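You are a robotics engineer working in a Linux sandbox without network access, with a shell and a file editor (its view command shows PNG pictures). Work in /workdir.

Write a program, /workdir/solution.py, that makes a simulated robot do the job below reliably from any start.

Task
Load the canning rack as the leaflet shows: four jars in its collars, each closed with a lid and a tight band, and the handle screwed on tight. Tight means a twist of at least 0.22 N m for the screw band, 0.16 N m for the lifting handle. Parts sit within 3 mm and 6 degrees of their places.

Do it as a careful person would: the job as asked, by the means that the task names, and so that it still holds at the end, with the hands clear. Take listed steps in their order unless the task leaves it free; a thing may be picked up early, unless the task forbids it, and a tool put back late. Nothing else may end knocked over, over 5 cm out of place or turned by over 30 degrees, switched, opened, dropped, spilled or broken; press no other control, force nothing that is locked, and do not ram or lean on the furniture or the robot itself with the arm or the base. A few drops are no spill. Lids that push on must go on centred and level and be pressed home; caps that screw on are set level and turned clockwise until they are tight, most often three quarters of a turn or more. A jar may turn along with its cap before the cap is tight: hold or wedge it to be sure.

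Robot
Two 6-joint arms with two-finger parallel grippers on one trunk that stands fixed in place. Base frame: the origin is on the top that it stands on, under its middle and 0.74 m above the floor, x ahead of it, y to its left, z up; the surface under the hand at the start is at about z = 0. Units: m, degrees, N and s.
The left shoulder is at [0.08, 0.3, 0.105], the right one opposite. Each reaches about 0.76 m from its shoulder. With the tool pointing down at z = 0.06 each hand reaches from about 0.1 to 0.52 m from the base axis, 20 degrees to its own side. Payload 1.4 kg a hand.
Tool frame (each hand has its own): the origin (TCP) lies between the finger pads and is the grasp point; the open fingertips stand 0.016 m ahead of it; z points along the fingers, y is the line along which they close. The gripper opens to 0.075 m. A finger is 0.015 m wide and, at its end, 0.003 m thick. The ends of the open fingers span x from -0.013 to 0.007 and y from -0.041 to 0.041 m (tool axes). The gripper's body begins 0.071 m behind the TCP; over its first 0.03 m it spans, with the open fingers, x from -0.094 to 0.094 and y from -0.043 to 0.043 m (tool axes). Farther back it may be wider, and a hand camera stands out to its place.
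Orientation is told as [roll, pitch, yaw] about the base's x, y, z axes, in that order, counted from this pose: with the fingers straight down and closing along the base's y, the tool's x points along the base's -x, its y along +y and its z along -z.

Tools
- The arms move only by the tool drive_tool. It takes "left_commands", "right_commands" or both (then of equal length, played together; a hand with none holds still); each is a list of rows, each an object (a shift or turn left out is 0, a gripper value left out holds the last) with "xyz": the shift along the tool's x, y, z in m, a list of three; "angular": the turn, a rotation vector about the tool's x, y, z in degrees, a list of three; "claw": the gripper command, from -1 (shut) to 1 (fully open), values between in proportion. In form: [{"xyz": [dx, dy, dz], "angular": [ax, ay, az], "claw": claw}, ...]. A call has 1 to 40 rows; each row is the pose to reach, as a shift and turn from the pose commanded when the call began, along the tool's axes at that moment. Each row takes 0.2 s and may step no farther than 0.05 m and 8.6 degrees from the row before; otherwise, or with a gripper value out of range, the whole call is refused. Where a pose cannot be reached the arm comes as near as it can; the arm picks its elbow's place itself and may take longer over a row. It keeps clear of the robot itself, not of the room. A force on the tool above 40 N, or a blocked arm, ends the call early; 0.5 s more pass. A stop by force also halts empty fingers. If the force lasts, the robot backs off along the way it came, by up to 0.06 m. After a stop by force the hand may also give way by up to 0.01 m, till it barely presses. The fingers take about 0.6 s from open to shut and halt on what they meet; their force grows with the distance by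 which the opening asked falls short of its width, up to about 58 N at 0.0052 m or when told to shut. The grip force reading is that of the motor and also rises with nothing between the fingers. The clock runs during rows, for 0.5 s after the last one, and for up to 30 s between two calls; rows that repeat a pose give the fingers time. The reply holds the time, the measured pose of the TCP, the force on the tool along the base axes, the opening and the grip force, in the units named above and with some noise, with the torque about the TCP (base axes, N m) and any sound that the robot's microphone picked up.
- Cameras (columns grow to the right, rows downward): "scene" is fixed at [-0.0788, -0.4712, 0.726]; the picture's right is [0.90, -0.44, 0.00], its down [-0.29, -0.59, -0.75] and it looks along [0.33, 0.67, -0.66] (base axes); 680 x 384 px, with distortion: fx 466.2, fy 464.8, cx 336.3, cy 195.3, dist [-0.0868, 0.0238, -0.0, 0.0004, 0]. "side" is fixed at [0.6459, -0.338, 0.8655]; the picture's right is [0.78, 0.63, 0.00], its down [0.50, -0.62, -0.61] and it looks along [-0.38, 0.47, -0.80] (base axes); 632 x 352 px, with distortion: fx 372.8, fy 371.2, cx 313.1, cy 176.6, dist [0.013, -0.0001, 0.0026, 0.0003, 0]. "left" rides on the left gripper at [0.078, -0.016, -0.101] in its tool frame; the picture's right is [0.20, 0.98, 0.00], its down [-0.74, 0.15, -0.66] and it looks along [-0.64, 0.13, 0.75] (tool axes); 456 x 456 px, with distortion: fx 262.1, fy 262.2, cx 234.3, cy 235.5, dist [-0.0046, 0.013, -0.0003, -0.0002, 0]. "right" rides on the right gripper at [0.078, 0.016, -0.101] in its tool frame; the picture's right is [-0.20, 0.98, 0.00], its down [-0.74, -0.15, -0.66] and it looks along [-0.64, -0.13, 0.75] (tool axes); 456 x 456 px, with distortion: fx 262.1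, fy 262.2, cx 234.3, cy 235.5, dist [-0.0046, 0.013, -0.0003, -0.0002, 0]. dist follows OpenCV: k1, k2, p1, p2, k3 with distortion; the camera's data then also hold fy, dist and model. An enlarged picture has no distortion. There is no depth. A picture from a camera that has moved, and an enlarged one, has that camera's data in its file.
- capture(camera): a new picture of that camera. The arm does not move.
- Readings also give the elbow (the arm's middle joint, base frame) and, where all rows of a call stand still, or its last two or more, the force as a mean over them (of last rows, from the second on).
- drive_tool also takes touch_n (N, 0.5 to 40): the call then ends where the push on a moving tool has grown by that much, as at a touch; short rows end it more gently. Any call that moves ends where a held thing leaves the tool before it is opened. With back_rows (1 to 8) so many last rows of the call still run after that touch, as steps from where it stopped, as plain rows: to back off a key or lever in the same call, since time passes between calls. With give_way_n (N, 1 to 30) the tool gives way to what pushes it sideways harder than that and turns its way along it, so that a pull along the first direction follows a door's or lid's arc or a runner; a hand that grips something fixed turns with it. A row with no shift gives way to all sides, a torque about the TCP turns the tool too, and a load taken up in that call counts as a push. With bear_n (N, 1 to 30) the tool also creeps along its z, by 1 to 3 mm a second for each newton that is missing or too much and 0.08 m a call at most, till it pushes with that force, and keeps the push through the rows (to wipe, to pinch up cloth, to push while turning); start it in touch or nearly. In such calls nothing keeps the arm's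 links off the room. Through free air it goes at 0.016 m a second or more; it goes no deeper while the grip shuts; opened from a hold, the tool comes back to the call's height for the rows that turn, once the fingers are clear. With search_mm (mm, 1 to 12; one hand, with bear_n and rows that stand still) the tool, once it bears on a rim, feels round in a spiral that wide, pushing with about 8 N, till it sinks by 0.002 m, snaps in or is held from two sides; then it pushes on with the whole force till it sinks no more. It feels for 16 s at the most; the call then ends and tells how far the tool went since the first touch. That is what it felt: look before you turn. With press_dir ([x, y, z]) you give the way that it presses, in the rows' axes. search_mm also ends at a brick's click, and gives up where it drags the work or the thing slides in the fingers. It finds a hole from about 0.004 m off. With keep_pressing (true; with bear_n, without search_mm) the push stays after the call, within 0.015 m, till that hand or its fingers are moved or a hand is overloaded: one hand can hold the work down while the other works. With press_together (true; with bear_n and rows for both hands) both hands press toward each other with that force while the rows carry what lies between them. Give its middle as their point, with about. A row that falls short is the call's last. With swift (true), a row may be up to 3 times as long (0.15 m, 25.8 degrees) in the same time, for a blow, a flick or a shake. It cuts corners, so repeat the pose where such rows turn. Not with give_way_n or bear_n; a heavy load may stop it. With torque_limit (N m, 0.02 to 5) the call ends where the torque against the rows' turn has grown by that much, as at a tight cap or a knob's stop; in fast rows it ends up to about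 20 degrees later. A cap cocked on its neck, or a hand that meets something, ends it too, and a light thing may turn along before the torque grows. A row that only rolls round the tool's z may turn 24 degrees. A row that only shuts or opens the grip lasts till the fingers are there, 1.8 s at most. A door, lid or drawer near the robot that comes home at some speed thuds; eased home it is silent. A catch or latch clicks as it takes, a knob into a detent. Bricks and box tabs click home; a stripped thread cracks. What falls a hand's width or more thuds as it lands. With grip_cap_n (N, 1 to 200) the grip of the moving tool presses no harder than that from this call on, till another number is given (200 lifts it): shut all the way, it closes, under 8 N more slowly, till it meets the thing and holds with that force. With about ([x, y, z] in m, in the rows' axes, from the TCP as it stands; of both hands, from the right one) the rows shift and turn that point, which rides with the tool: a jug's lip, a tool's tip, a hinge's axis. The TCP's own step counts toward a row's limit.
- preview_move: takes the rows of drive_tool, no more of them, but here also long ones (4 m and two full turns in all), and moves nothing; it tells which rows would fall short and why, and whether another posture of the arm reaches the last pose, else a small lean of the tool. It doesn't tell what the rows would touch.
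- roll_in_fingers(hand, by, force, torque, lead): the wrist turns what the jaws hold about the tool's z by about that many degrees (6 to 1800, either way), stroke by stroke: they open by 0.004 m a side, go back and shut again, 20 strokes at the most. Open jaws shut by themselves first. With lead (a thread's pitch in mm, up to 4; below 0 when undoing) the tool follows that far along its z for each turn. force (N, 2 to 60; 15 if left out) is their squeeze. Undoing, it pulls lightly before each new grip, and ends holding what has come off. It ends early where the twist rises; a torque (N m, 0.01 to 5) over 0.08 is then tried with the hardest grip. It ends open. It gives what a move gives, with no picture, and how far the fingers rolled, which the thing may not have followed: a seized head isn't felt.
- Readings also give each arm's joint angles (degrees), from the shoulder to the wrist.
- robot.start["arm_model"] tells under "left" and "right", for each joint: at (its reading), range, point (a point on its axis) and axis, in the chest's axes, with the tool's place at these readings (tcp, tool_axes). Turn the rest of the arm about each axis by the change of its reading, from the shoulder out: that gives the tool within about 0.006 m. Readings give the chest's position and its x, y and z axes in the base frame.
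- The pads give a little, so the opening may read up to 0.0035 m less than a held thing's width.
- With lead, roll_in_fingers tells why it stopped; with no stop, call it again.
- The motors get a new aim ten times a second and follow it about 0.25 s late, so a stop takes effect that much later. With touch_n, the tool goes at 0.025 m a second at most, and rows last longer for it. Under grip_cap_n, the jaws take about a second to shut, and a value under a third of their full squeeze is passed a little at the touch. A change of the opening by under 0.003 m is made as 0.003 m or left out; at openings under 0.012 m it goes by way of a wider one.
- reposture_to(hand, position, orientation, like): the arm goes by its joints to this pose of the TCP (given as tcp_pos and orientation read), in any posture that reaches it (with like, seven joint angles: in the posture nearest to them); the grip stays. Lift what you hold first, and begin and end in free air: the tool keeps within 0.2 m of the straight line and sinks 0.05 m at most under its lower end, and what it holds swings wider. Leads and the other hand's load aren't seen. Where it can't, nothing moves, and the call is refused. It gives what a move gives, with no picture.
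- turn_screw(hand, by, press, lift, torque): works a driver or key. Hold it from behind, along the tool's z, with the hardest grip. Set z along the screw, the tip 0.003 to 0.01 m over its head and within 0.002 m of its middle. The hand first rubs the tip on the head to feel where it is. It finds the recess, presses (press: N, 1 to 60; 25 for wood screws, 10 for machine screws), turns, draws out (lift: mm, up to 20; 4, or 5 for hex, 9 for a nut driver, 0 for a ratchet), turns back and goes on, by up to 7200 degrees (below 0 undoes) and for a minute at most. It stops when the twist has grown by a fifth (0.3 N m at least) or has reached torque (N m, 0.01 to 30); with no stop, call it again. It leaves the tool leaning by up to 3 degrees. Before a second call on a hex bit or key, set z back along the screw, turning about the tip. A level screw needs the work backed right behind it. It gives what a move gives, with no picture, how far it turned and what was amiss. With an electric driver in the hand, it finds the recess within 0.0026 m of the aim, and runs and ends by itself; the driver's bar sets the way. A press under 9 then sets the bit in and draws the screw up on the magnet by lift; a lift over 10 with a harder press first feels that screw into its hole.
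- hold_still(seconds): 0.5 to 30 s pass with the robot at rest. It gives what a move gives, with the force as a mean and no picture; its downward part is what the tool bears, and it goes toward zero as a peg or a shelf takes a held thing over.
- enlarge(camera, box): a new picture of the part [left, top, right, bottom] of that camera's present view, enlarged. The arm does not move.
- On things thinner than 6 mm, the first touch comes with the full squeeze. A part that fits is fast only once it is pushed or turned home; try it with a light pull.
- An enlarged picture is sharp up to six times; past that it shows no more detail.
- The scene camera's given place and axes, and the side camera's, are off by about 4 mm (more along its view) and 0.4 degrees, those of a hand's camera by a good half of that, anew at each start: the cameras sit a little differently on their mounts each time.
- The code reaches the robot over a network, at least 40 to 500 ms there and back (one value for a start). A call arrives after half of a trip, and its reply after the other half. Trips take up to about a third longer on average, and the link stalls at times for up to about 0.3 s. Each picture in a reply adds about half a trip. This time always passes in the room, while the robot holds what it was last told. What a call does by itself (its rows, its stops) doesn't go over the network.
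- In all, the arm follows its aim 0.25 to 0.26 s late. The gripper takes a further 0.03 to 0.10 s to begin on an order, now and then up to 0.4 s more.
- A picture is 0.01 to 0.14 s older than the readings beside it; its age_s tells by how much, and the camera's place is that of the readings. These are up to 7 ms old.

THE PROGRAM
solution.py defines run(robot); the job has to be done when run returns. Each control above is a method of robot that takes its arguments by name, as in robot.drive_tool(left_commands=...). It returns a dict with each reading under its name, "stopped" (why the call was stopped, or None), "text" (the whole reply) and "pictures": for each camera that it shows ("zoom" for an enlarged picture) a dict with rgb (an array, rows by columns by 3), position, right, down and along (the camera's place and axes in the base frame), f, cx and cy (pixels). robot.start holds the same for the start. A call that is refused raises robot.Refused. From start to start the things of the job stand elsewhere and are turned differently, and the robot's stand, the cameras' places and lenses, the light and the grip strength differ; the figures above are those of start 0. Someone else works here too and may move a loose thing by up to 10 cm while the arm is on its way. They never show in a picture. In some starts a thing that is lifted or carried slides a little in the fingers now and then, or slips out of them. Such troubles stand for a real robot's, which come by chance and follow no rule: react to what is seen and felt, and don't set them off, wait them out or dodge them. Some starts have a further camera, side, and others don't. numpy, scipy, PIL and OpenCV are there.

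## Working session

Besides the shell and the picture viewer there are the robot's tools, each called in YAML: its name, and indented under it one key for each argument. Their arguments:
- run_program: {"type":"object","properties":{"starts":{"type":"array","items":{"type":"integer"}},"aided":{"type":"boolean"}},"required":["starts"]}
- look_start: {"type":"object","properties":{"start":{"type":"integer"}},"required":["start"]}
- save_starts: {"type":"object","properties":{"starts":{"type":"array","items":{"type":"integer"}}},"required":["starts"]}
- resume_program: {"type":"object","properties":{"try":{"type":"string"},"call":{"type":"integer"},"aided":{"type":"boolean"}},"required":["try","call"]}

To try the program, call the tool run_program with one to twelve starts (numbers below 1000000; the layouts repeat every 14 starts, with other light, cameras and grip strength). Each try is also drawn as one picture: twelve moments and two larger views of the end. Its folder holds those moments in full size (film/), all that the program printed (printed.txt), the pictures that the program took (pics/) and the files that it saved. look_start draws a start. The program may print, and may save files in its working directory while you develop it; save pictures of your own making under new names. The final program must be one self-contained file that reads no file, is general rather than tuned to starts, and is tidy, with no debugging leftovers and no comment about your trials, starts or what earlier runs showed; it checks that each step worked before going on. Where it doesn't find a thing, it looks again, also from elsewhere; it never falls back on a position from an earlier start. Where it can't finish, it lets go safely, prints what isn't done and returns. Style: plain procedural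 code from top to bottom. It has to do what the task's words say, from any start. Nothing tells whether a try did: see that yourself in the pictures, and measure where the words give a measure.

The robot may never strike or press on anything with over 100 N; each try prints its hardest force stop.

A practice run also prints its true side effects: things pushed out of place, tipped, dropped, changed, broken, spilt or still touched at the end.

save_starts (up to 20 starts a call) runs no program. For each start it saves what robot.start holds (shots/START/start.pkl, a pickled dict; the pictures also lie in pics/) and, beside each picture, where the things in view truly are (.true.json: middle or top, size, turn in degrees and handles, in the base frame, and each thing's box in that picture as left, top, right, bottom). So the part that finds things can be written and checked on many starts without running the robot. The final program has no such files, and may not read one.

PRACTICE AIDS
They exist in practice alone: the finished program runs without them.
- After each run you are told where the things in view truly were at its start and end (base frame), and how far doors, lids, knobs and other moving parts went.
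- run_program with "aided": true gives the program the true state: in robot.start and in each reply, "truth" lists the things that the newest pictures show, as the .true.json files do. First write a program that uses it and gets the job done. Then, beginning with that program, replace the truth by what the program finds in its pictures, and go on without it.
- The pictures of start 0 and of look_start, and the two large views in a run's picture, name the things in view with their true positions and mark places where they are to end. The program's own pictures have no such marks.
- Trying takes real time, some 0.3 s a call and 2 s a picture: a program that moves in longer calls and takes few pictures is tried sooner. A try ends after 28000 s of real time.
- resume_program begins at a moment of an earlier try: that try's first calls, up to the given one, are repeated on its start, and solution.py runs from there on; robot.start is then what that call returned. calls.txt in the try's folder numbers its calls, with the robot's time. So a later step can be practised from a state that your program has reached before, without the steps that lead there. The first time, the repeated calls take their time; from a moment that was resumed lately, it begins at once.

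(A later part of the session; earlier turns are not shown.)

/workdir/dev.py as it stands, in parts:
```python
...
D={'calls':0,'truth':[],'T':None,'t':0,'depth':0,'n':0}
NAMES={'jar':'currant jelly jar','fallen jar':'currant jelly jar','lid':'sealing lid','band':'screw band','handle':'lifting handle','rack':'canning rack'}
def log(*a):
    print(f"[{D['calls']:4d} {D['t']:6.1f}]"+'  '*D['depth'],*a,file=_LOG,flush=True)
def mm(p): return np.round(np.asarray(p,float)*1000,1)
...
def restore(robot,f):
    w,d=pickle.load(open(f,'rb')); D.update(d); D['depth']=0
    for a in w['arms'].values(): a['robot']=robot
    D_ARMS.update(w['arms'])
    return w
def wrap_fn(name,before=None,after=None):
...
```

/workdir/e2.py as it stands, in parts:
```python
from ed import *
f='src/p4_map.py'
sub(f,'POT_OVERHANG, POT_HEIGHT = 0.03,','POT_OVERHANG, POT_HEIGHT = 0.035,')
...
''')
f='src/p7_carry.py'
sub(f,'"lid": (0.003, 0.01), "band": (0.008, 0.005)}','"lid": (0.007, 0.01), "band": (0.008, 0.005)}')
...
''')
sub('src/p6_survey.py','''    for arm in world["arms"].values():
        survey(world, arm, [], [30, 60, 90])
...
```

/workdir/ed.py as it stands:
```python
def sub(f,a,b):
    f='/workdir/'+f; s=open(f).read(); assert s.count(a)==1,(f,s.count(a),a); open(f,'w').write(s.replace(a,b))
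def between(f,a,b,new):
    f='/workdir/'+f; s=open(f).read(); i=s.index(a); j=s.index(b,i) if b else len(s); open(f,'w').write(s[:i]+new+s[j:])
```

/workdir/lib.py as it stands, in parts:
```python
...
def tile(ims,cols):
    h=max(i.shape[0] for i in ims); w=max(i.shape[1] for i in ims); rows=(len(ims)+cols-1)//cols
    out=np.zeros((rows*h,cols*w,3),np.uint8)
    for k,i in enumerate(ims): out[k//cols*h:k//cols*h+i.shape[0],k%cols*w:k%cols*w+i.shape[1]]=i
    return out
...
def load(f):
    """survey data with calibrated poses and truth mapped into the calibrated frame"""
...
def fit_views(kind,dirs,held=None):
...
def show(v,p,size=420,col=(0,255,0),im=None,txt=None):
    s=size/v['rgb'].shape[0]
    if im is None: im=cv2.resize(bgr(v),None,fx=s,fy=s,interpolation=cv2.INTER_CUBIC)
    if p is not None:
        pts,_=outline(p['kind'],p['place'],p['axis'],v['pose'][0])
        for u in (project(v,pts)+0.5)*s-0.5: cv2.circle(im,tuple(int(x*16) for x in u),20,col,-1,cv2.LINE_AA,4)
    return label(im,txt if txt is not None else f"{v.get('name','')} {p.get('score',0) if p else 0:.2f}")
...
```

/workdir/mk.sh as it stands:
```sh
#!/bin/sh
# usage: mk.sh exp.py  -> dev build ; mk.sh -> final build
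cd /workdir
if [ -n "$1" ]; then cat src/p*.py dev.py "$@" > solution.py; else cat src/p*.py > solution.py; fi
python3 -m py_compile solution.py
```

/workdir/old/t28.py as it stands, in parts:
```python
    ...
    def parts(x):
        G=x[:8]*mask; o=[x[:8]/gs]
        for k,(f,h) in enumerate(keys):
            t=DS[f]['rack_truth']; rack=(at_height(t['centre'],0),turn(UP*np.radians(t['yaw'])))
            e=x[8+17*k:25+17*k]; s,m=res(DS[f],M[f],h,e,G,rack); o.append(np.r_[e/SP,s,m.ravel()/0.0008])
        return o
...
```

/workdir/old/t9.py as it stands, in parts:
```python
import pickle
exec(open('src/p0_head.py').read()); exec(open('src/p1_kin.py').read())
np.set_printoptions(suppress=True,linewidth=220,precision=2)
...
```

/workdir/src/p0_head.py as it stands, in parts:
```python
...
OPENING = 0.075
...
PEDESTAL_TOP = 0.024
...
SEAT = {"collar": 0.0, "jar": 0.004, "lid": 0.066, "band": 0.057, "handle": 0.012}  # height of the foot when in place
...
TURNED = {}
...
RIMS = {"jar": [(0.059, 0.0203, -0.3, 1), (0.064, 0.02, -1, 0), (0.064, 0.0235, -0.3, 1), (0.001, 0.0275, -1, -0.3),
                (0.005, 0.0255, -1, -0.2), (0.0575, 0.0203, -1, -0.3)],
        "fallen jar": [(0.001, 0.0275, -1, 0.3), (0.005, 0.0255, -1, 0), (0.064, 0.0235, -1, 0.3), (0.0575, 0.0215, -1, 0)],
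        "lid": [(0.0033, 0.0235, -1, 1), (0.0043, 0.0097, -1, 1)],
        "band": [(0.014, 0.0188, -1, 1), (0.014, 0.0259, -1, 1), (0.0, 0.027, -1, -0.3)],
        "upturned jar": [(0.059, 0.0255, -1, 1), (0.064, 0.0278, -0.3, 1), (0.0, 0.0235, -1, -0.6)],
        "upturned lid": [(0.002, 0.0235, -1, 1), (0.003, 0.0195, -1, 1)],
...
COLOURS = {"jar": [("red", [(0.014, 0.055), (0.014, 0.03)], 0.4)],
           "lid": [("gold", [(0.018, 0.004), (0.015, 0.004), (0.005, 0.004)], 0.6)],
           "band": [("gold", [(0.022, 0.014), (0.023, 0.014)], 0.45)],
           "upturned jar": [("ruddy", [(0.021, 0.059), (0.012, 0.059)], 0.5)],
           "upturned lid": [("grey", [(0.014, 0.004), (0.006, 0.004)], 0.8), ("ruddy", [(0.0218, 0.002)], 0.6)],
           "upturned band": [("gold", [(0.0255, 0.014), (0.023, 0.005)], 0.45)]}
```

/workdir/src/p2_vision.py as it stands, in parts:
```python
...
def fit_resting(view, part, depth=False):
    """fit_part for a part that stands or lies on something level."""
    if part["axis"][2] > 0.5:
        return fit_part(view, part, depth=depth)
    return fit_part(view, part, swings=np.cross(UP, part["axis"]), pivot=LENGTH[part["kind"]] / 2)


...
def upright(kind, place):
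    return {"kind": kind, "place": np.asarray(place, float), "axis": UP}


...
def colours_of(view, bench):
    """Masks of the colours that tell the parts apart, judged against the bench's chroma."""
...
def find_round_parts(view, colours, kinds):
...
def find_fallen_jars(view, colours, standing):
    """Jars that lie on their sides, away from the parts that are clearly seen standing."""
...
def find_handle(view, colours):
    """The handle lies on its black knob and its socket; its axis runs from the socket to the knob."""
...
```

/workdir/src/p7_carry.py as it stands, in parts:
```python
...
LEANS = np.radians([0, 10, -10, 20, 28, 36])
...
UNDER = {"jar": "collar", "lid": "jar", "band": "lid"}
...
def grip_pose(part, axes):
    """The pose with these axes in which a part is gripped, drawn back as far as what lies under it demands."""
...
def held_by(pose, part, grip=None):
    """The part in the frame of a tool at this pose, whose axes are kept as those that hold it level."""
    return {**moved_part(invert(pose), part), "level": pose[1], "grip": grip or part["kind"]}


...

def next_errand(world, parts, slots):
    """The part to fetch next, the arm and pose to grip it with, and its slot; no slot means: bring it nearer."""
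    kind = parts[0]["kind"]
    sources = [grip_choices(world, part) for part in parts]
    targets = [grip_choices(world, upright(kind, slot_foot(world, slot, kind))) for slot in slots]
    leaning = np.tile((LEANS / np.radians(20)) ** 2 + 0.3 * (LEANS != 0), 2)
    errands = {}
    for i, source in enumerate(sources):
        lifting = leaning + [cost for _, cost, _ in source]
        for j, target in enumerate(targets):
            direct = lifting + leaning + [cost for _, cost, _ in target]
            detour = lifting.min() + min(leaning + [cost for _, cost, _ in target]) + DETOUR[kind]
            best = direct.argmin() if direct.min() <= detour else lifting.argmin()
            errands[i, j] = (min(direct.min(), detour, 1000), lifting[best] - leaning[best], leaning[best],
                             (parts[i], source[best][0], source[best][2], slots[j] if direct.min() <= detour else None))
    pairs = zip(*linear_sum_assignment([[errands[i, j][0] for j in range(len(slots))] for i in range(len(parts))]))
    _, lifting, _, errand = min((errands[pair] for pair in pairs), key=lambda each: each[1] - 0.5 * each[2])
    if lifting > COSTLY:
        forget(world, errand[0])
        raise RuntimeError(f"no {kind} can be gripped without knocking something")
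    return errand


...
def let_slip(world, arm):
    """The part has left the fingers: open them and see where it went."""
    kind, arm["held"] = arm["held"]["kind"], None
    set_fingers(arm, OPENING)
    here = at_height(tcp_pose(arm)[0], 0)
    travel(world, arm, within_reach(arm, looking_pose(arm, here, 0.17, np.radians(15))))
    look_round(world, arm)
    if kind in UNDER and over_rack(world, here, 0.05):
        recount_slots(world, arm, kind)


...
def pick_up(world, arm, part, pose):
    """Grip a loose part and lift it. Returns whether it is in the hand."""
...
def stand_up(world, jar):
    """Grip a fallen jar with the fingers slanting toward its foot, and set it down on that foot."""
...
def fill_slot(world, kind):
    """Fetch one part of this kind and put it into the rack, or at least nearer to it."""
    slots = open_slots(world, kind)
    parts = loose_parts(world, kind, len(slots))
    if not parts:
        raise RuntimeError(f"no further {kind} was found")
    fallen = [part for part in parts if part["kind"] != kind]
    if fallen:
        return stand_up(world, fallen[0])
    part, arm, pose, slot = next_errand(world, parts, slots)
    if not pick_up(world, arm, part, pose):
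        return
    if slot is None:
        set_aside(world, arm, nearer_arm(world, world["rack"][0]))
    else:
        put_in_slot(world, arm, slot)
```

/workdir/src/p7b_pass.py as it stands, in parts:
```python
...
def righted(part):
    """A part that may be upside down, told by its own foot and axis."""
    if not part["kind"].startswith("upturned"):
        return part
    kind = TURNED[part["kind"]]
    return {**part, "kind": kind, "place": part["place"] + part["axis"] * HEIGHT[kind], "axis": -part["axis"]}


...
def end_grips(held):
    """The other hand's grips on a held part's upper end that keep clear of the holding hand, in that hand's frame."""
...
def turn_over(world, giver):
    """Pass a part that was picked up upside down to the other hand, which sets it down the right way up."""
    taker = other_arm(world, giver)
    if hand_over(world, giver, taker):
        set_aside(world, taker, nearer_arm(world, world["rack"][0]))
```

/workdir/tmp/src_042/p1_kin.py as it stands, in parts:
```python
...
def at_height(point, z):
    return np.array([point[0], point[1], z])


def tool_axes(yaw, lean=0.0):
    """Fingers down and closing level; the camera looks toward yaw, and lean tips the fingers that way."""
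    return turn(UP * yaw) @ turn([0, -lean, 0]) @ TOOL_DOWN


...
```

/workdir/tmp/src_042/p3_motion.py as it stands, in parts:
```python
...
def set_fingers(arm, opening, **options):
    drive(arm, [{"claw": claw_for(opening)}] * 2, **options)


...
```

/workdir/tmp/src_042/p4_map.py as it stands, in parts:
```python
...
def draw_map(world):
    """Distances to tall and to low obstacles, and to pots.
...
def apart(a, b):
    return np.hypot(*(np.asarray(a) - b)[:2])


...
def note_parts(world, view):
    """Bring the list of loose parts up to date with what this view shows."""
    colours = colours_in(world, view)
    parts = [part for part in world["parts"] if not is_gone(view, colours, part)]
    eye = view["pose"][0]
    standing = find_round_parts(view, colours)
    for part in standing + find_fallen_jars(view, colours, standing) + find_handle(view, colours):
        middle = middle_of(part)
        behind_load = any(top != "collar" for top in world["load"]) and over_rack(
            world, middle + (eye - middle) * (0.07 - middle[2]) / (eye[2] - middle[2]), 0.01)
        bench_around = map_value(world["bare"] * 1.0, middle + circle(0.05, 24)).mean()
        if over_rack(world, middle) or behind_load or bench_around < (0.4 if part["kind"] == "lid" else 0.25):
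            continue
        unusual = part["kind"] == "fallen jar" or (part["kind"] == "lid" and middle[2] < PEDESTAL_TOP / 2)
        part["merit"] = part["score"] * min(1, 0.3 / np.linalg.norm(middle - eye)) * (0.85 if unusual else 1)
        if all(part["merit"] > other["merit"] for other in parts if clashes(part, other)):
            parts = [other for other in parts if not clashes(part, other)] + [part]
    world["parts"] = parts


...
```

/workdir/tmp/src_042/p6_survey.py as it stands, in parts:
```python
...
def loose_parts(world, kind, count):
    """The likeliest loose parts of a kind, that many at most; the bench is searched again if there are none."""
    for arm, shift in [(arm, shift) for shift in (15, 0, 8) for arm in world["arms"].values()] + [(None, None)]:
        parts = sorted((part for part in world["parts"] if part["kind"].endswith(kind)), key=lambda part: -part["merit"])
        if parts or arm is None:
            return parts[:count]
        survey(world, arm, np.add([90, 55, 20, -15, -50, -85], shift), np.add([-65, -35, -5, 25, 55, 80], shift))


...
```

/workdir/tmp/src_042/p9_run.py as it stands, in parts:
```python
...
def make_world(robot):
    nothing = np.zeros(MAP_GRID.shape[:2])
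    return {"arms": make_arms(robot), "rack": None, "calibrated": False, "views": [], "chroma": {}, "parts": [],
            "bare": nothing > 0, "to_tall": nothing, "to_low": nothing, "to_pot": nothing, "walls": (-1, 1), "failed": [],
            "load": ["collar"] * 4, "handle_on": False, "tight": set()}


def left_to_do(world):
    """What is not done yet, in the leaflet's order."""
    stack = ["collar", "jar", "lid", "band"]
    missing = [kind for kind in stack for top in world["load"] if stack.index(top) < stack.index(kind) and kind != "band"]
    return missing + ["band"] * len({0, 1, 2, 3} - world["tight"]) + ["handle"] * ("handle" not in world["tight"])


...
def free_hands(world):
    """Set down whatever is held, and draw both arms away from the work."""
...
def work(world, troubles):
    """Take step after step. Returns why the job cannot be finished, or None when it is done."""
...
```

```bash
cd /workdir && cat src/p3_motion.py src/p5_calib.py src/p1_kin.py; nproc; ls runs | tail -20
```

```text
# ---------------------------------------------------------------- moving and looking

def make_arms(robot):
    """Each arm's state; the latest reply is shared between them."""
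    reply = dict(robot.start)
    views = {hand: make_view(robot.start["pictures"][hand], None) for hand in HANDS}
    return {hand: {"robot": robot, "hand": hand, "errors": np.zeros(17), "reply": reply, "lens": view["lens"],
                   "pixels": np.array(view["rgb"].shape[1::-1]), "held": None} for hand, view in views.items()}


def reading(arm, name):
    return arm["reply"][arm["hand"] + "_" + name]


def tcp_pose(arm):
    return true_pose(arm["hand"], arm["errors"], read_pose(arm["reply"], arm["hand"]))


def joints_now(arm):
    return inverse(arm["hand"], read_pose(arm["reply"], arm["hand"]))


def reaches(arm, pose, room=0.02):
    return joint_room(joints_for(arm, pose)) > room


def within_reach(arm, pose):
    """The pose, shifted toward the middle of the arm's range by as much as it needs."""
    direction, distance = bearing(arm["hand"], pose[0])
    step = 0.005 * np.sign(0.28 - distance) * np.array([np.cos(direction), np.sin(direction), 0])
    shifted = [(pose[0] + count * step, pose[1]) for count in range(int(abs(0.28 - distance) / 0.005) + 1)]
    return next((each for each in shifted if reaches(arm, each, 0.05)), shifted[-1])


def drive(arm, rows, **options):
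    arm["reply"].update(arm["robot"].drive_tool(**{arm["hand"] + "_commands": rows}, **options))
    return arm["reply"]["stopped"]


def row_to(start, pose):
    """The drive_tool row that leads from one pose to another."""
    return {"xyz": ((pose[0] - start[0]) @ start[1]).tolist(),
            "angular": np.degrees(turn_between(start[1], pose[1]) @ start[1]).tolist()}


def joint_path(corners, step=np.radians(2)):
    path = [corners[0]]
    for a, b in zip(corners, corners[1:]):
        path.extend(np.linspace(a, b, int(np.abs(b - a).max() / step) + 2)[1:])


def follow(arm, corners, stride=0.04, claw=None, **options):
    """Move through these joint angles, easing in and out. Returns why it stopped, or None."""
    path = joint_path([joints_now(arm)] + list(corners))
    poses = [forward(arm["hand"], q) for q in path]
    steps = [max(np.linalg.norm(b[0] - a[0]) / stride, np.linalg.norm(turn_between(a[1], b[1])) / np.radians(7.8))
             for a, b in zip(poses, poses[1:])]
    progress = np.r_[0, np.cumsum(steps)]
    ease = min(0.5, progress[-1] / 3)
    marks = np.r_[np.linspace(ease, progress[-1] - ease, int(progress[-1] - 2 * ease) + 2), progress[-1]]
    poses = [forward(arm["hand"], [np.interp(mark, progress, angle) for angle in path.T]) for mark in marks]
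    start = forward(arm["hand"], path[0])
    while poses:
        batch, poses = poses[:40], poses[40:]
        rows = [row_to(start, pose) for pose in batch]
        stopped = drive(arm, rows if claw is None else [{**row, "claw": claw} for row in rows], **options)
        if stopped:
            return stopped
        start = batch[-1]
    return None


def slide(arm, pose, stride=0.02, **options):
    """Move in a straight line to a pose near by. Returns why it stopped, or None."""
    start = tcp_pose(arm)
    spin = turn_between(start[1], pose[1])
    parts = np.linspace(0, 1, int(np.linalg.norm(pose[0] - start[0]) / 0.02) + 2)[1:]
    corners = [joints_for(arm, (start[0] + part * (pose[0] - start[0]), turn(part * spin) @ start[1])) for part in parts]
    return follow(arm, corners, stride, **options)


def settle(arm, pose, within=0.0007, tries=4):
    """Work the joints' friction out until the TCP rests at the pose or is stopped; returns the distance left."""
    aim, stopped = forward(arm["hand"], joints_for(arm, pose)), None
    for attempt in range(tries + 1):
        now = read_pose(arm["reply"], arm["hand"])
        gap, twist = np.linalg.norm(aim[0] - now[0]), np.linalg.norm(turn_between(now[1], aim[1]))
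        if stopped or attempt == tries or (gap < within and twist < np.radians(0.6)):
            return gap
        if gap > 0.01 or twist > np.radians(4):
            stopped = slide(arm, pose)
        else:
            part = 1 if gap > 0.0025 else 0.7
            stopped = drive(arm, [{name: [part * each for each in values] for name, values in row_to(now, aim).items()}] * 2)


def creep(arm, pose, way, beyond, close=0.005):
    """Move gently in the direction way to a pose and that far beyond, or to a touch. Returns the distance left.

    The joints' friction can feel like a touch, so an early one is tried again, and more firmly unless it is close.
    """
    left, force = np.inf, 6
    for _ in range(4):
        stopped = slide(arm, (pose[0] + beyond * way, pose[1]), touch_n=force)
        before, left = left, (pose[0] - tcp_pose(arm)[0]) @ way
        if not stopped or left < 0.002 or (left < close and before - left < 0.0007):
            break
        force += 5 * bool(left >= close)
    return left


def claw_for(opening):
    return float(np.clip(2 * opening / OPENING - 1, -1, 1))


def set_fingers(arm, opening, **options):
    drive(arm, [{"claw": claw_for(opening)}] * 2, **options)


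def camera_pose(arm):
    return compose(tcp_pose(arm), camera_mount(arm["hand"], arm["errors"]))


def look(arm, box=None):
    """A new view from the hand's camera, of the whole picture or of an enlarged box."""
    robot, hand = arm["robot"], arm["hand"]
    if box is None:
        picture = robot.capture(camera=hand)["pictures"][hand]
    else:
        picture = robot.enlarge(camera=hand, box=[int(value) for value in box])["pictures"]["zoom"]
    return {**make_view(picture, camera_pose(arm)), "hand": hand, "read": read_pose(arm["reply"], hand),
            "opening": reading(arm, "gripper_width"), "held": arm["held"]}


def look_at(arm, point, half):
    """An enlarged view of what lies within half of a point."""
    whole = {"lens": arm["lens"], "dist": np.zeros(5), "pose": camera_pose(arm)}
    size = np.clip(arm["lens"][0, 0] * half / (np.asarray(point) - whole["pose"][0]).dot(whole["pose"][1][:, 2]), 40, 220)
    middle = np.clip(project(whole, point), size, arm["pixels"] - size)
    return look(arm, np.r_[middle - size, middle + size])


def looking_pose(arm, point, height, lean, twist=0.0, off=np.radians(20)):
    """The pose at this height from which the camera has the point that far off the fingers' direction."""
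    axes = tool_axes(bearing(arm["hand"], point)[0], lean) @ turn(UP * twist)
    sight, camera = axes @ [-np.sin(off), 0, np.cos(off)], axes @ (CAMERA_PLACE * [1, 0, 1])
    return point - camera + sight * (height + camera[2] - point[2]) / sight[2], axes


# ---------------------------------------------------------------- calibration

# Usual value and spread of an arm's errors: joint offsets, base tilt, base shift, camera shift, camera turn.
ERROR_UNITS = np.r_[[np.radians(1)] * 8, [0.001] * 6, [np.radians(1)] * 3]
ERROR_MEAN = ERROR_UNITS * [0, -0.1, 0.1, 0, 0, 0, -0.15, -0.7, 0, 0, -0.7, 0, 0, 1, 0, 0, 0]
ERROR_SPREAD = ERROR_UNITS * [0.4, 0.3, 0.4, 2, 1.6, 2.4, 0.2, 0.2, 10, 3, 1, 2.5, 1.5, 1.5, 0.15, 0.15, 0.1]


def fit_errors(sightings, rack, touches=()):
    """The arms' errors and the rack's pose that best explain the sightings, and how badly they do.

    sightings holds for each hand a list of pairs: the read pose, and the rack's pose in the camera.
    touches lists pairs of a hand and a read pose at which its open fingers touched the bench.
    """
    def unpack(values):
        return (dict(zip(sightings, ERROR_MEAN + values[3:].reshape(-1, 17))),
                (rack[0] + [values[0], values[1], 0], turn(UP * values[2]) @ rack[1]))

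    def misfit(values):
        errors, placed = unpack(values)
        terms = [(own - ERROR_MEAN) / ERROR_SPREAD for own in errors.values()]
        terms += [[tip_height(true_pose(hand, errors[hand], read), OPENING) / 0.0005] for hand, read in touches]
        for hand, own in errors.items():
            mount = camera_mount(hand, own)
            for read, seen in sightings[hand]:
                position, axes = compose(compose(true_pose(hand, own, read), mount), seen)
                twist = turn_between(placed[1], axes)
                twist[2] = wrap(4 * twist[2]) / 4
                terms += [(position - placed[0]) / 0.0005, twist / np.radians(0.15)]
        return np.concatenate(terms)

    scale = np.r_[0.01, 0.01, 0.03, np.tile(ERROR_SPREAD, len(sightings))]
    fit = least_squares(misfit, 0 * scale, x_scale=scale, loss="soft_l1", f_scale=2)
    return *unpack(fit.x), np.sqrt(np.mean(fit.fun ** 2))


def calibration_views(arm, centre):
    """Five unlike poses from which the hand's camera sees the rack."""
    least = np.clip(140 * (bearing(arm["hand"], centre)[1] - 0.37), 0, 35)
    return [within_reach(arm, looking_pose(arm, centre, height + least / 1500, np.radians(lean + least),
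                                           np.radians(twist), np.radians(20 - least / 4)))
            for height, lean, twist in ((0.12, 5, 0), (0.115, 0, 75), (0.14, 25, 0), (0.115, 0, -75), (0.105, 0, 0))]


def sight_rack_all_round(world, arm):
    """Sightings of the rack from five poses, or at a pinch four, that agree with each other; else None."""
    sightings = []
    for count in range(15):
        travel(world, arm, calibration_views(arm, world["rack"][0])[count % 5])
        drive(arm, [{}])
        view = look(arm)
        seen = sight_rack(view, world["rack"][0], 0.2, world["rack"], False)
        if seen is None:
            continue
        world["rack"] = levelled(seen)
        sightings = sightings[-4:] + [(view["read"], compose(invert(view["pose"]), seen))]
        for agreeing in [sightings] * (len(sightings) == 5) + list(combinations(sightings, 4)) * (count > 8):
            if fit_errors({arm["hand"]: agreeing}, world["rack"])[2] < 1.5:
                return agreeing
    return None


def feel_bench(world, arm):
    """The read pose at which the open fingers touch a free spot of the bench, or None if they do not."""
    spot = upright("band", free_spot(world, [arm], "band"))
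    cost, pose = best_pose(world, arm, held_by(grip_pose(spot, TOOL_DOWN), spot), spot["place"])
    if cost > 3:
        return None
    travel(world, arm, way_up(arm, pose, "band")[1], OPENING)
    left = lower(arm, raised(pose, -0.008), 0.02, 0.015)
    touch = read_pose(arm["reply"], arm["hand"])
    rise(arm, "band")
    return touch if 0.001 < left < 0.015 else None


def adopt_errors(world, touches=()):
    """Fit the arms' errors and the rack's pose to the sightings. Returns whether they fit well."""
    errors, rack, misfit = fit_errors(world["sightings"], world["rack"], touches)
    if misfit < 1.5:
        world["rack"] = rack
        for hand in HANDS:
            world["arms"][hand]["errors"] = errors[hand]
    return misfit < 1.5


def calibrate(world):
    """Find both arms' errors on the rack. An arm looks anew if the rack was moved since its turn."""
    world["sightings"] = {}
    for hand in sorted(HANDS, key=lambda hand: bearing(hand, world["rack"][0])[1]) * 3:
        found = sight_rack_all_round(world, world["arms"][hand])
        if found:
            world["sightings"][hand] = found
        if len(world["sightings"]) == 2 and adopt_errors(world):
            return True
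    return False

# ---------------------------------------------------------------- geometry and kinematics

def turn(vector):
    """The rotation matrix of a rotation vector."""
    return cv2.Rodrigues(np.array(vector, float))[0]


def turn_between(a, b):
    """The rotation vector, in base axes, that takes the axes a to the axes b."""
    return Rotation.from_matrix(b @ a.T).as_rotvec()


def unit(v):
    return v / np.linalg.norm(v, axis=-1, keepdims=True)


def wrap(angle):
    return (angle + np.pi) % (2 * np.pi) - np.pi


def at_height(point, z):
    return np.array([point[0], point[1], z])


def tool_axes(yaw, lean=0.0):
    """Fingers down and closing level; the camera looks toward yaw, and lean tips the fingers that way."""
    return turn(UP * yaw) @ turn([0, -lean, 0]) @ TOOL_DOWN


def arm_base(hand):
    return np.array([BASE_X, SIDE[hand] * BASE_Y, 0.0])


def bearing(hand, point):
    """Direction and level distance of a point from the arm's base."""
    d = point[:2] - arm_base(hand)[:2]
    return np.arctan2(d[1], d[0]), np.hypot(*d)


def forward(hand, q):
    """The TCP's pose at the joint angles q (base, shoulder, elbow, wrist pitch, wrist yaw, roll)."""
    slopes = np.array([q[1], q[1] + q[2] - ELBOW_KINK, q[1] + q[2] + q[3]])
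    lengths = np.array([UPPER_ARM, FOREARM, WRIST_LINK])
    swing = turn(UP * q[0])
    wrist = swing @ [SHOULDER_OUT + lengths @ np.sin(slopes), 0, SHOULDER_UP + lengths @ np.cos(slopes)]
    axes = swing @ turn([0, slopes[2], 0]) @ turn([q[4], 0, 0]) @ turn(UP * q[5])
    return arm_base(hand) + wrist + axes @ WRIST_TO_TCP, axes


def inverse(hand, pose):
    """Joint angles for a pose, elbow up; the elbow's is below its range where the pose is too far."""
    wrist = pose[0] - pose[1] @ WRIST_TO_TCP - arm_base(hand)
    swing = np.arctan2(wrist[1], wrist[0])
    m = turn(-UP * swing) @ pose[1]
    slope = np.arctan2(m[0, 2], m[2, 2]) % (2 * np.pi)
    out = np.hypot(wrist[0], wrist[1]) - SHOULDER_OUT - WRIST_LINK * np.sin(slope)
    up = wrist[2] - SHOULDER_UP - WRIST_LINK * np.cos(slope)
    cosine = (out ** 2 + up ** 2 - UPPER_ARM ** 2 - FOREARM ** 2) / (2 * UPPER_ARM * FOREARM)
    bend = np.arccos(np.clip(cosine, -1, 1))
    shoulder = np.arctan2(out, up) - np.arctan2(FOREARM * np.sin(bend), UPPER_ARM + FOREARM * np.cos(bend))
    elbow = bend + ELBOW_KINK if cosine < 1 else 1 - cosine
    return np.array([swing, shoulder, elbow, slope - shoulder - elbow,
                     -np.arcsin(m[1, 2]), np.arctan2(m[1, 0], m[1, 1])])


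def true_pose(hand, errors, read):
    """Where the TCP truly is at a read pose. errors: six joint offsets, the base's tilt and shift."""
    position, axes = forward(hand, inverse(hand, read) + errors[:6] + SAG * bearing(hand, read[0])[1])
    tilt = turn([errors[6], errors[7], 0])
    return arm_base(hand) + errors[8:11] + tilt @ (position - arm_base(hand)), tilt @ axes


def joints_for(arm, pose):
    """The joint readings at which the TCP is truly at this pose."""
    hand, errors = arm["hand"], arm["errors"]
    tilt = turn([errors[6], errors[7], 0]).T
    level = arm_base(hand) + tilt @ (pose[0] - arm_base(hand) - errors[8:11]), tilt @ pose[1]
    q = inverse(hand, level) - errors[:6]
    return q - SAG * bearing(hand, forward(hand, q)[0])[1]


def joint_room(q):
    """How far the tightest joint is from its end; a nearly stretched elbow counts as near its end."""
    return min(np.min(q - JOINT_LOW), np.min(JOINT_HIGH - q), (q[2] - ELBOW_KINK - np.radians(12)) / 2)


def camera_mount(hand, errors):
    """The hand camera's pose in the tool frame. errors[11:] are its shift and turn on the mount."""
    mirror = np.array([1, SIDE[hand], 1])
    along = unit(CAMERA_ALONG * mirror)
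    down = unit(np.cross(along, CAMERA_RIGHT * mirror * SIDE[hand]))
    axes = np.stack([np.cross(down, along), down, along], 1)
    return CAMERA_PLACE * mirror + errors[11:14], turn(errors[14:17]) @ axes


def compose(a, b):
    return a[0] + a[1] @ b[0], a[1] @ b[1]


def invert(a):
    return -a[1].T @ a[0], a[1].T


def read_pose(reply, hand):
    angles = Rotation.from_euler("xyz", reply[hand + "_orientation"], degrees=True)
    return np.array(reply[hand + "_tcp_pos"], float), angles.as_matrix() @ TOOL_DOWN

2
040_start22
040_start24
040_start26
040_start27
041_start19
041_start26
041_start27
042_start28
042_start29
042_start30
042_start31
042_start32
042_start33
042_start34
042_start36
042_start37
042_start38
042_start39
042_start40
043_start38
```

```bash
cd /workdir && cat > e1.py <<'EOF'
from ed import *
sub('src/p4_map.py','''    standing = find_round_parts(view, colours)
    for part in standing + find_fallen_jars(view, colours, standing) + find_handle(view, colours):
''','''    sought = [kind for kind in COLOURS if kind.split()[-1] in left_to_do(world) and (kind in UNDER or TURNED[kind] in world["lost"])]
    standing = find_round_parts(view, colours, sought)
    fallen = find_fallen_jars(view, colours, standing) if "jar" in sought else []
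    for part in standing + fallen + find_handle(view, colours):
''')
sub('src/p4_map.py','''unusual = part["kind"] == "fallen jar" or (part["kind"] == "lid" and middle[2] < PEDESTAL_TOP / 2)''','''unusual = part["kind"] not in SEAT or (part["kind"] == "lid" and middle[2] < PEDESTAL_TOP / 2)''')
sub('src/p9_run.py','''"load": ["collar"] * 4, "handle_on": False, "tight": set()}''','''"load": ["collar"] * 4, "handle_on": False, "tight": set(), "lost": set()}''')
sub('src/p7_carry.py','''    kind, arm["held"] = arm["held"]["kind"], None
    set_fingers(arm, OPENING)
''','''    kind, arm["held"] = arm["held"]["kind"].split()[-1], None
    world["lost"].add(kind)
    set_fingers(arm, OPENING)
''')
sub('src/p6_survey.py','''            return parts[:count]
''','''            return parts[:count]
        world["lost"].add(kind)
''')
sub('src/p7_carry.py','''def next_errand(world, parts, slots):
    """The part to fetch next, the arm and pose to grip it with, and its slot; no slot means: bring it nearer."""
    kind = parts[0]["kind"]
''','''def next_errand(world, kind, parts, slots):
    """The part to fetch next, the arm and pose to grip it with, and its slot; no slot means: bring it nearer."""
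''')
sub('src/p7_carry.py','''    fallen = [part for part in parts if part["kind"] != kind]
    if fallen:
        return stand_up(world, fallen[0])
    part, arm, pose, slot = next_errand(world, parts, slots)
    if not pick_up(world, arm, part, pose):
        return
    if slot is None:
''','''    fallen = [part for part in parts if part["kind"] == "fallen jar"]
    if fallen:
        return stand_up(world, fallen[0])
    part, arm, pose, slot = next_errand(world, kind, parts, slots)
    if not pick_up(world, arm, part, pose):
        return
    if arm["held"]["kind"] != kind:
        turn_over(world, arm)
    elif slot is None:
''')
sub('dev.py',"""'rack':'canning rack'}""","""'rack':'canning rack','upturned jar':'currant jelly jar','upturned lid':'sealing lid','upturned band':'screw band'}""")
sub('dev.py',"""    D_ARMS.update(w['arms'])
""","""    D_ARMS.update(w['arms']); w.setdefault('lost',set())
""")
EOF
python3 e1.py && cat > t85.py <<'EOF'
from lib import *
for kind in ('upturned jar','upturned lid','upturned band'):
    part=upright(kind,[0.3,0,0]); out=[]
    for lean in LEANS:
        h=held_by(grip_pose(part,tool_axes(0,lean)),part)
        out.append((round(np.degrees(lean)),len(end_grips(righted(h)))))
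    print(kind,out)
EOF
python3 t85.py; ls runs/043_start38/views | grep note; cat exp.py; grep -n "" runs/043_start38/calls.txt | sed -n '1,5p;200,215p'
```

```text
upturned jar [(0, 2), (10, 2), (-10, 2), (20, 2), (28, 2), (36, 2)]
upturned lid [(0, 2), (10, 2), (-10, 2), (20, 2), (28, 2), (36, 2)]
upturned band [(0, 2), (10, 2), (-10, 2), (20, 2), (28, 2), (36, 2)]
0109_note.pkl
0139_note.pkl
0142_note.pkl
0175_note.pkl
0178_note.pkl
0206_note.pkl
def main(robot):
    w=restore(robot,'/workdir/runs/042_start38/ckpt/107.pkl'); draw_map(w); D['notes']=True
    def flip(part):
        ch=grip_choices(w,part); lean=np.tile((LEANS/np.radians(20))**2+0.3*(LEANS!=0),2)
        arm,cost,pose=ch[np.argmin(lean+[c[1] for c in ch])]
        if pick_up(w,arm,part,pose):
            log('held as',arm['held']['kind'])
            arm['held']['kind']='upturned '+arm['held']['kind'].split()[-1]
            turn_over(w,arm)
            log([(t['name'][:3],t['centre'],t['tilt']) for t in D['truth'] if t['name'][:3] in('sea','scr','cur')])
    def near(kind,p): return min((x for x in w['parts'] if x['kind']==kind),key=lambda x:apart(x['place'],p))
    flip(near('jar',[0.39,-0.345,0]))
    flip(near('lid',[0.3,-0.57,0]))
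    flip(near('band',[0.14,-0.55,0]))
    for t in [t for t in w['parts']]: log(t['kind'],mm(t['place']),t['merit'])
    checkpoint(w)
1:1 2.2 s drive_tool
2:2 3.9 s drive_tool
3:3 4.5 s capture
4:4 7.3 s drive_tool
5:5 7.9 s capture
200:200 463.9 s drive_tool
201:201 466.1 s drive_tool
202:202 468.4 s drive_tool
203:203 470.1 s drive_tool
204:204 471.7 s drive_tool
205:205 474.3 s drive_tool
206:206 474.8 s capture
```

```bash
cd /workdir && cat > t86.py <<'EOF'
from lib import *
w,D=pickle.load(open('runs/043_start38/ckpt/206.pkl','rb'))
ims=[]
for n in ('0139','0142','0175','0178','0206'):
    v=pickle.load(open(f'runs/043_start38/views/{n}_note.pkl','rb')); v['rgb']=v['rgb'].astype(np.float32)
    c=colours_of(v,w['chroma'][v['hand']])
    P=find_round_parts(v,c,list(COLOURS))
    im=show(v,None,640,txt=n)
    print(n)
    for p in P:
        print('  ',p['kind'],(p['place']*1000).round(),round(p['score'],2))
        if p['kind'].startswith('up'): im=show(v,p,640,im=im,txt='')
    ims.append(im)
cv2.imwrite('tmp/a.png',tile(ims[2:],3))
EOF
python3 t86.py
```

```text
0139
   jar [189. -68.   0.] 0.67
   jar [172.  45.   0.] 0.52
   band [  80. -118.    0.] 0.82
   upturned jar [192. -66.   0.] 0.38
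   upturned jar [178.  43.   0.] 0.31
   upturned band [  81. -118.    0.] 0.63
0142
   jar [ 212. -768.    0.] 0.34
   upturned jar [ 217. -763.    0.] 0.31
   upturned band [ 303. -571.    0.] 0.46
   lid [ 300. -567.   24.] 0.82
0175
   jar [168.  44.   0.] 0.38
   upturned lid [118. 146.   0.] 0.91
0178
   band [ 139. -551.    0.] 0.79
   upturned band [ 138. -551.    0.] 0.52
0206
   jar [188. -67.   0.] 0.37
   band [351. -56.   0.] 0.51
   upturned band [350. -58.   0.] 0.71
   lid [296.  16.  24.] 0.62
   lid [328.  93.  24.] 0.61
```

View /workdir/tmp/a.png

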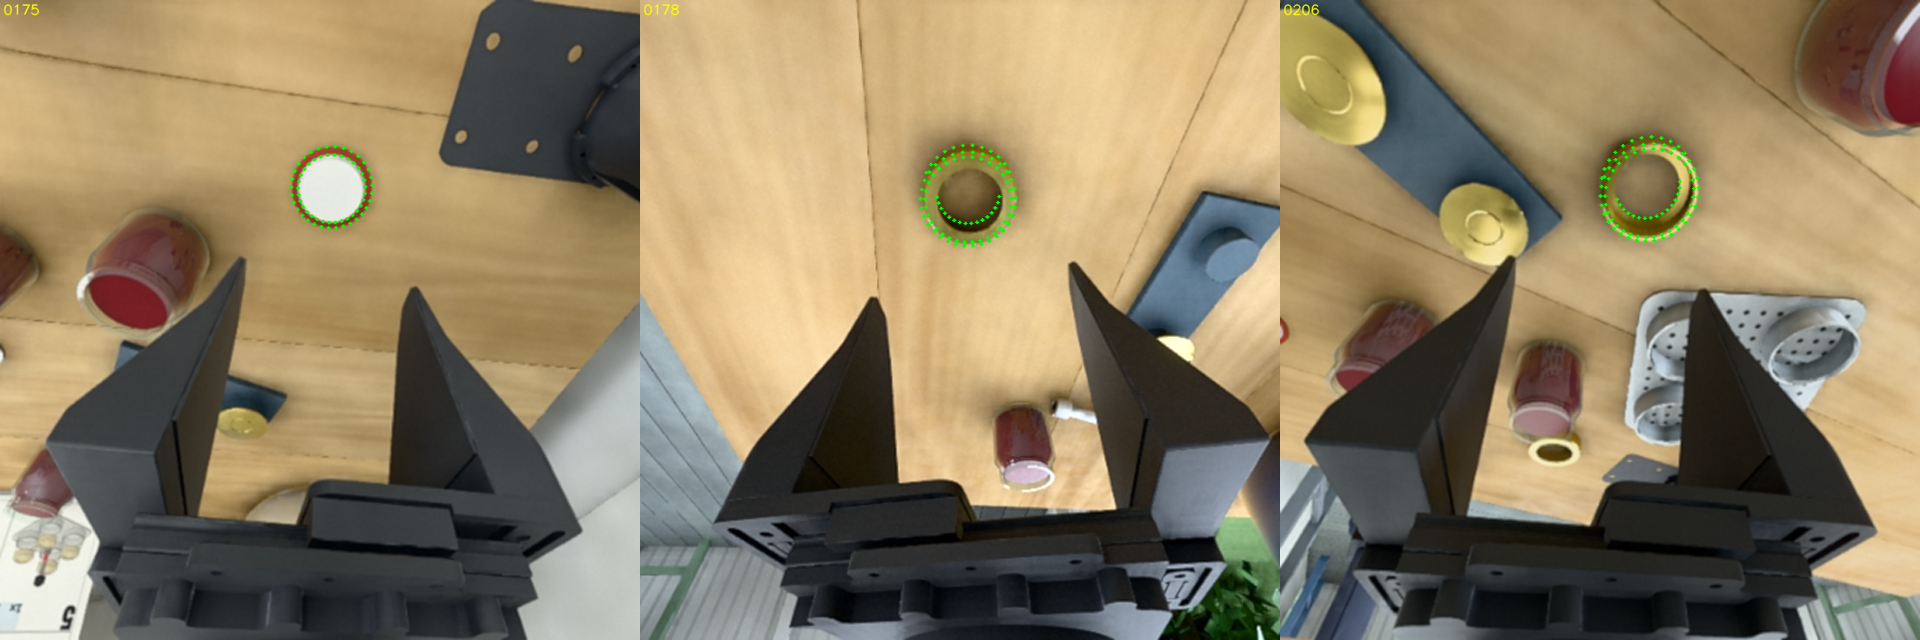

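```bash
cd /workdir && cat > t87.py <<'EOF'
from lib import *
from multiprocessing import Pool
def job(d):
    out=[]
    for kind in ('jar','lid','band'):
        seen=set()
        for v in fit_views(kind,[d],False):
            g=v['guess']
            if g['place'][2]>0.03 or (kind=='jar' and abs(g['place'][2])>0.002) or v['held'] is not None or v['name'] in seen: continue
            seen.add(v['name'])
            g=upright(kind,g['place'])
            a=max(fit_resting(v,g,dp)['score'] for dp in (False,True)[:1+(kind!='jar')])
            b=max(fit_resting(v,{**g,'kind':TURNED[kind]},dp)['score'] for dp in (False,True)[:1+(kind!='jar')])
            out.append((kind,v['name'],a,b,v.get('it',{}).get('tilt')))
    return out
if __name__=='__main__':
    dirs=[d.split('/')[-1] for d in sorted(glob.glob('runs/042_*')+glob.glob('runs/040_*'))]
    O=sum(Pool(2).map(job,dirs),[])
    for kind in ('jar','lid','band'):
        o=sorted([x for x in O if x[0]==kind],key=lambda x:-x[3]/max(x[2],.01))
        print(kind,len(o))
        for x in o[:9]: print('   ',x[1],round(x[2],2),round(x[3],2),x[4])
EOF
time python3 t87.py
```

```text
jar 105
    start22:115 0.02 0.04 0
    start38:112 0.34 0.53 180
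    start18:109 0.02 0.03 0
    start24:132 0.32 0.41 180
    start26:117 0.49 0.38 0
    start40:162 0.57 0.38 0
    start40:107 0.55 0.37 0
    start26:141 0.51 0.34 0
    start24:187 0.6 0.4 0
lid 98
    start14:487 0.34 0.32 0
    start31:352 0.26 0.21 8
    start31:389 0.24 0.19 8
    start26:271 0.69 0.47 0
    start31:212 0.72 0.49 0
    start14:411 0.74 0.5 0
    start26:244 0.72 0.48 0
    start16:227 0.72 0.48 0
    start31:420 0.51 0.34 8
band 108
    start39:489 0.04 0.04 0
    start30:368 0.04 0.04 0
    start34:312 0.06 0.05 1
    start40:549 0.85 0.49 0
    start26:560 0.82 0.46 0
    start19:304 0.83 0.45 0
    start19:374 0.81 0.42 0
    start17:513 0.84 0.44 0
    start17:422 0.87 0.45 0
real	0m34.245s
user	0m58.933s
sys	0m3.284s
```

```bash
cd /workdir && cat > t88.py <<'EOF'
from lib import *
V=[v for v in fit_views('jar',['042_start38','040_start24','043_start38'],False)+fit_views('upturned jar',['043_start38'],False) if v.get('it',{}).get('tilt',180)>170 and abs(v['guess']['place'][2])<.002]
ims=[];seen=set()
for v in V:
    if v['name'] in seen: continue
    seen.add(v['name'])
    p=fit_resting(v,upright('upturned jar',v['guess']['place']))
    print(v['name'],p['score'],(p['place']-v['it']['c'])*1000 if 'it' in v else '')
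    ims+= [show(v,None,480),show(v,p,480)]
cv2.imwrite('tmp/a.png',tile(ims[:8],4))
EOF
python3 t88.py
```

```text
start38:112 0.534155785041668 [  0.275   0.455 -32.   ]
start24:132 0.4129576635980758 [ -1.196  -1.797 -32.   ]
```

View /workdir/tmp/a.png

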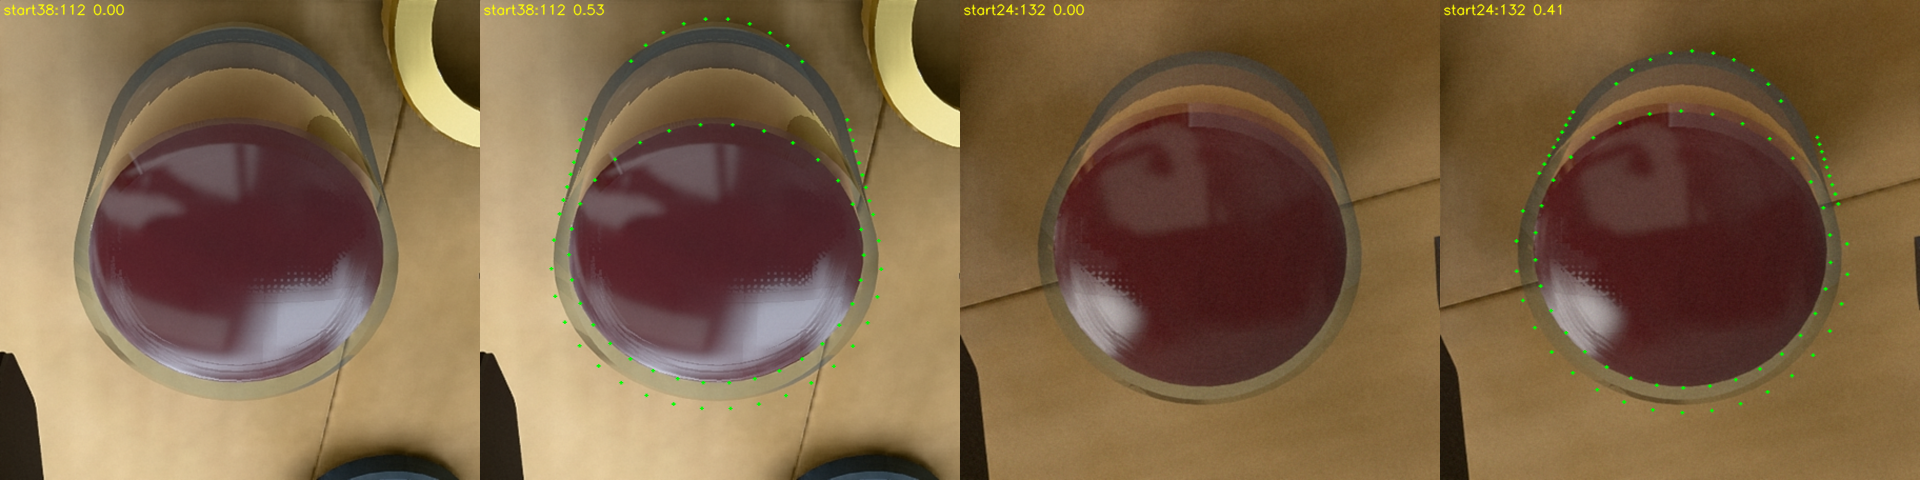

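```bash
cd /workdir && cat > t89.py <<'EOF'
from lib import *
V=[v for v in fit_views('jar',['042_start38','040_start24'],False) if v.get('it',{}).get('tilt',0)>170 and abs(v['guess']['place'][2])<.002]
V=list({v['name']:v for v in V}.values())
R=RIMS['upturned jar']
def sc():
    P=[fit_resting(v,upright('upturned jar',at_height(v['it']['c'],0))) for v in V]
    return np.mean([p['score'] for p in P]),[((p['place']-v['it']['c'])[:2]*1000).round(1) for p,v in zip(P,V)],[round(p['score'],2) for p in P]
for it in range(2):
  for k,zs,rs in ((1,(0.058,0.06,0.062,0.064),(0.026,0.0265,0.027,0.0275,0.028)),(0,(0.057,0.058,0.059,0.06,0.061),(0.0245,0.025,0.0255,0.026)),(2,(0,0.002,0.004),(0.022,0.023,0.0235,0.024))):
    best=None
    for z in zs:
        for r in rs:
            R[k]=(z,r)+R[k][2:]; s=sc()
            if best is None or s[0]>best[0][0]: best=(s,R[k])
    R[k]=best[1]; print(best)
EOF
python3 t89.py
```

```text
((np.float64(0.6727309118509305), [array([0.2, 0.4]), array([-1.3, -2.2])], [np.float64(0.74), np.float64(0.61)]), (0.062, 0.0275, -0.3, 1))
((np.float64(0.7250037754414859), [array([0.2, 0.1]), array([-1.1, -2.4])], [np.float64(0.78), np.float64(0.67)]), (0.058, 0.0255, -1, 1))
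((np.float64(0.7375748198856882), [array([0.3, 0.2]), array([-1. , -2.4])], [np.float64(0.8), np.float64(0.67)]), (0.002, 0.023, -1, -0.6))
((np.float64(0.7375748198856882), [array([0.3, 0.2]), array([-1. , -2.4])], [np.float64(0.8), np.float64(0.67)]), (0.062, 0.0275, -0.3, 1))
((np.float64(0.7375748198856882), [array([0.3, 0.2]), array([-1. , -2.4])], [np.float64(0.8), np.float64(0.67)]), (0.058, 0.0255, -1, 1))
((np.float64(0.7375748198856882), [array([0.3, 0.2]), array([-1. , -2.4])], [np.float64(0.8), np.float64(0.67)]), (0.002, 0.023, -1, -0.6))
```

```bash
cd /workdir && cat > e2.py <<'EOF'
from ed import *
sub('src/p0_head.py','[(0.059, 0.0255, -1, 1), (0.064, 0.0278, -0.3, 1), (0.0, 0.0235, -1, -0.6)]','[(0.058, 0.0255, -1, 1), (0.062, 0.0275, -0.3, 1), (0.002, 0.023, -1, -0.6)]')
EOF
python3 e2.py; python3 t87.py | head -11
cat > exp.py <<'EOF'
def main(robot):
    w=restore(robot,'/workdir/runs/043_start38/ckpt/206.pkl'); D['notes']=True
    w['lost']={'lid','band'}
    w['parts']=[p for p in w['parts'] if apart(p['place'],[.117,.145,0])>.03 and apart(p['place'],[.346,-.061,0])>.03]
    draw_map(w)
    for t in w['parts']: log(t['kind'],mm(t['place']),t['merit'])
    log(work(w,(RuntimeError,robot.Refused))); free_hands(w)
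EOF
./mk.sh exp.py; cat > exp2.py <<'EOF'
def main(robot):
    w=restore(robot,'/workdir/runs/042_start38/ckpt/107.pkl'); draw_map(w); D['notes']=True
    w['lost']={'jar'}
    log(work(w,(RuntimeError,robot.Refused))); free_hands(w)
EOF
```

```text
jar 105
    start22:115 0.02 0.06 0
    start38:112 0.34 0.8 180
    start24:132 0.32 0.67 180
    start18:109 0.02 0.03 0
    start21:164 0.47 0.31 0
    start40:186 0.62 0.4 0
    start26:117 0.49 0.32 0
    start24:187 0.6 0.38 0
    start39:144 0.71 0.43 0
lid 98
```

resume_program:
  try: "043_start38"
  call: 206
  aided: true

```text
start 38: the program ran to its end; ended at 2601 s after 952 calls; force stops 1, the hardest at 40 N; side effects: none; picture: runs/044_start38/film.png
truly, at the start (base frame, m): canning rack middle [0.246, -0.21, 0.012], turned -154.0 degrees; currant jelly jar middle [0.448, -0.111, 0.032], turned -121.0 degrees; sealing lid middle [0.323, 0.091, 0.026], turned -112.0 degrees; currant jelly jar middle [0.167, 0.043, 0.032], turned 127.0 degrees; sealing lid middle [0.292, 0.013, 0.026], turned -112.0 degrees; currant jelly jar middle [0.308, -0.469, 0.032], turned 15.0 degrees; sealing lid middle [0.294, -0.571, 0.026], turned -95.0 degrees; currant jelly jar middle [0.205, -0.776, 0.032], turned 83.0 degrees; sealing lid middle [0.286, -0.654, 0.026], turned -95.0 degrees; lifting handle middle [0.283, -0.756, 0.012], turned -111.0 degrees; screw band middle [0.076, -0.121, 0.007], turned -116.0 degrees; screw band middle [0.433, -0.312, 0.007], turned -27.0 degrees; screw band middle [0.131, -0.555, 0.007], turned 111.0 degrees; screw band middle [0.521, -0.59, 0.007], turned 15.0 degrees; handle stand middle [0.44, -0.465, 0.011], turned -90.0 degrees; stoneware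 crock middle [0.585, 0.2, 0.076], turned -90.0 degrees
truly, at the end (base frame, m): canning rack middle [0.25, -0.213, 0.012], turned -155.0 degrees; currant jelly jar middle [0.227, -0.275, 0.036], turned -54.0 degrees; sealing lid middle [0.227, -0.276, 0.067], turned -109.0 degrees; currant jelly jar middle [0.273, -0.152, 0.036], turned -162.0 degrees; sealing lid middle [0.312, -0.237, 0.067], turned -56.0 degrees; currant jelly jar middle [0.189, -0.192, 0.036], turned 108.0 degrees; sealing lid middle [0.272, -0.153, 0.067], turned 140.0 degrees; currant jelly jar middle [0.311, -0.237, 0.036], turned 90.0 degrees; sealing lid middle [0.19, -0.191, 0.067], turned 49.0 degrees; lifting handle middle [0.169, -0.002, 0.012], turned -26.0 degrees; screw band middle [0.189, -0.192, 0.064], turned -62.0 degrees; screw band middle [0.311, -0.237, 0.064], turned 163.0 degrees; screw band middle [0.273, -0.152, 0.064], turned -27.0 degrees; screw band middle [0.227, -0.275, 0.064], turned 92.0 degrees; lid stand middle [0.307, 0.052, 0.012], turned -112.0 degrees; lid stand middle [0.29, -0.612, 0.012], turned -95.0 degrees
EXC KeyboardInterrupt('too long')
```

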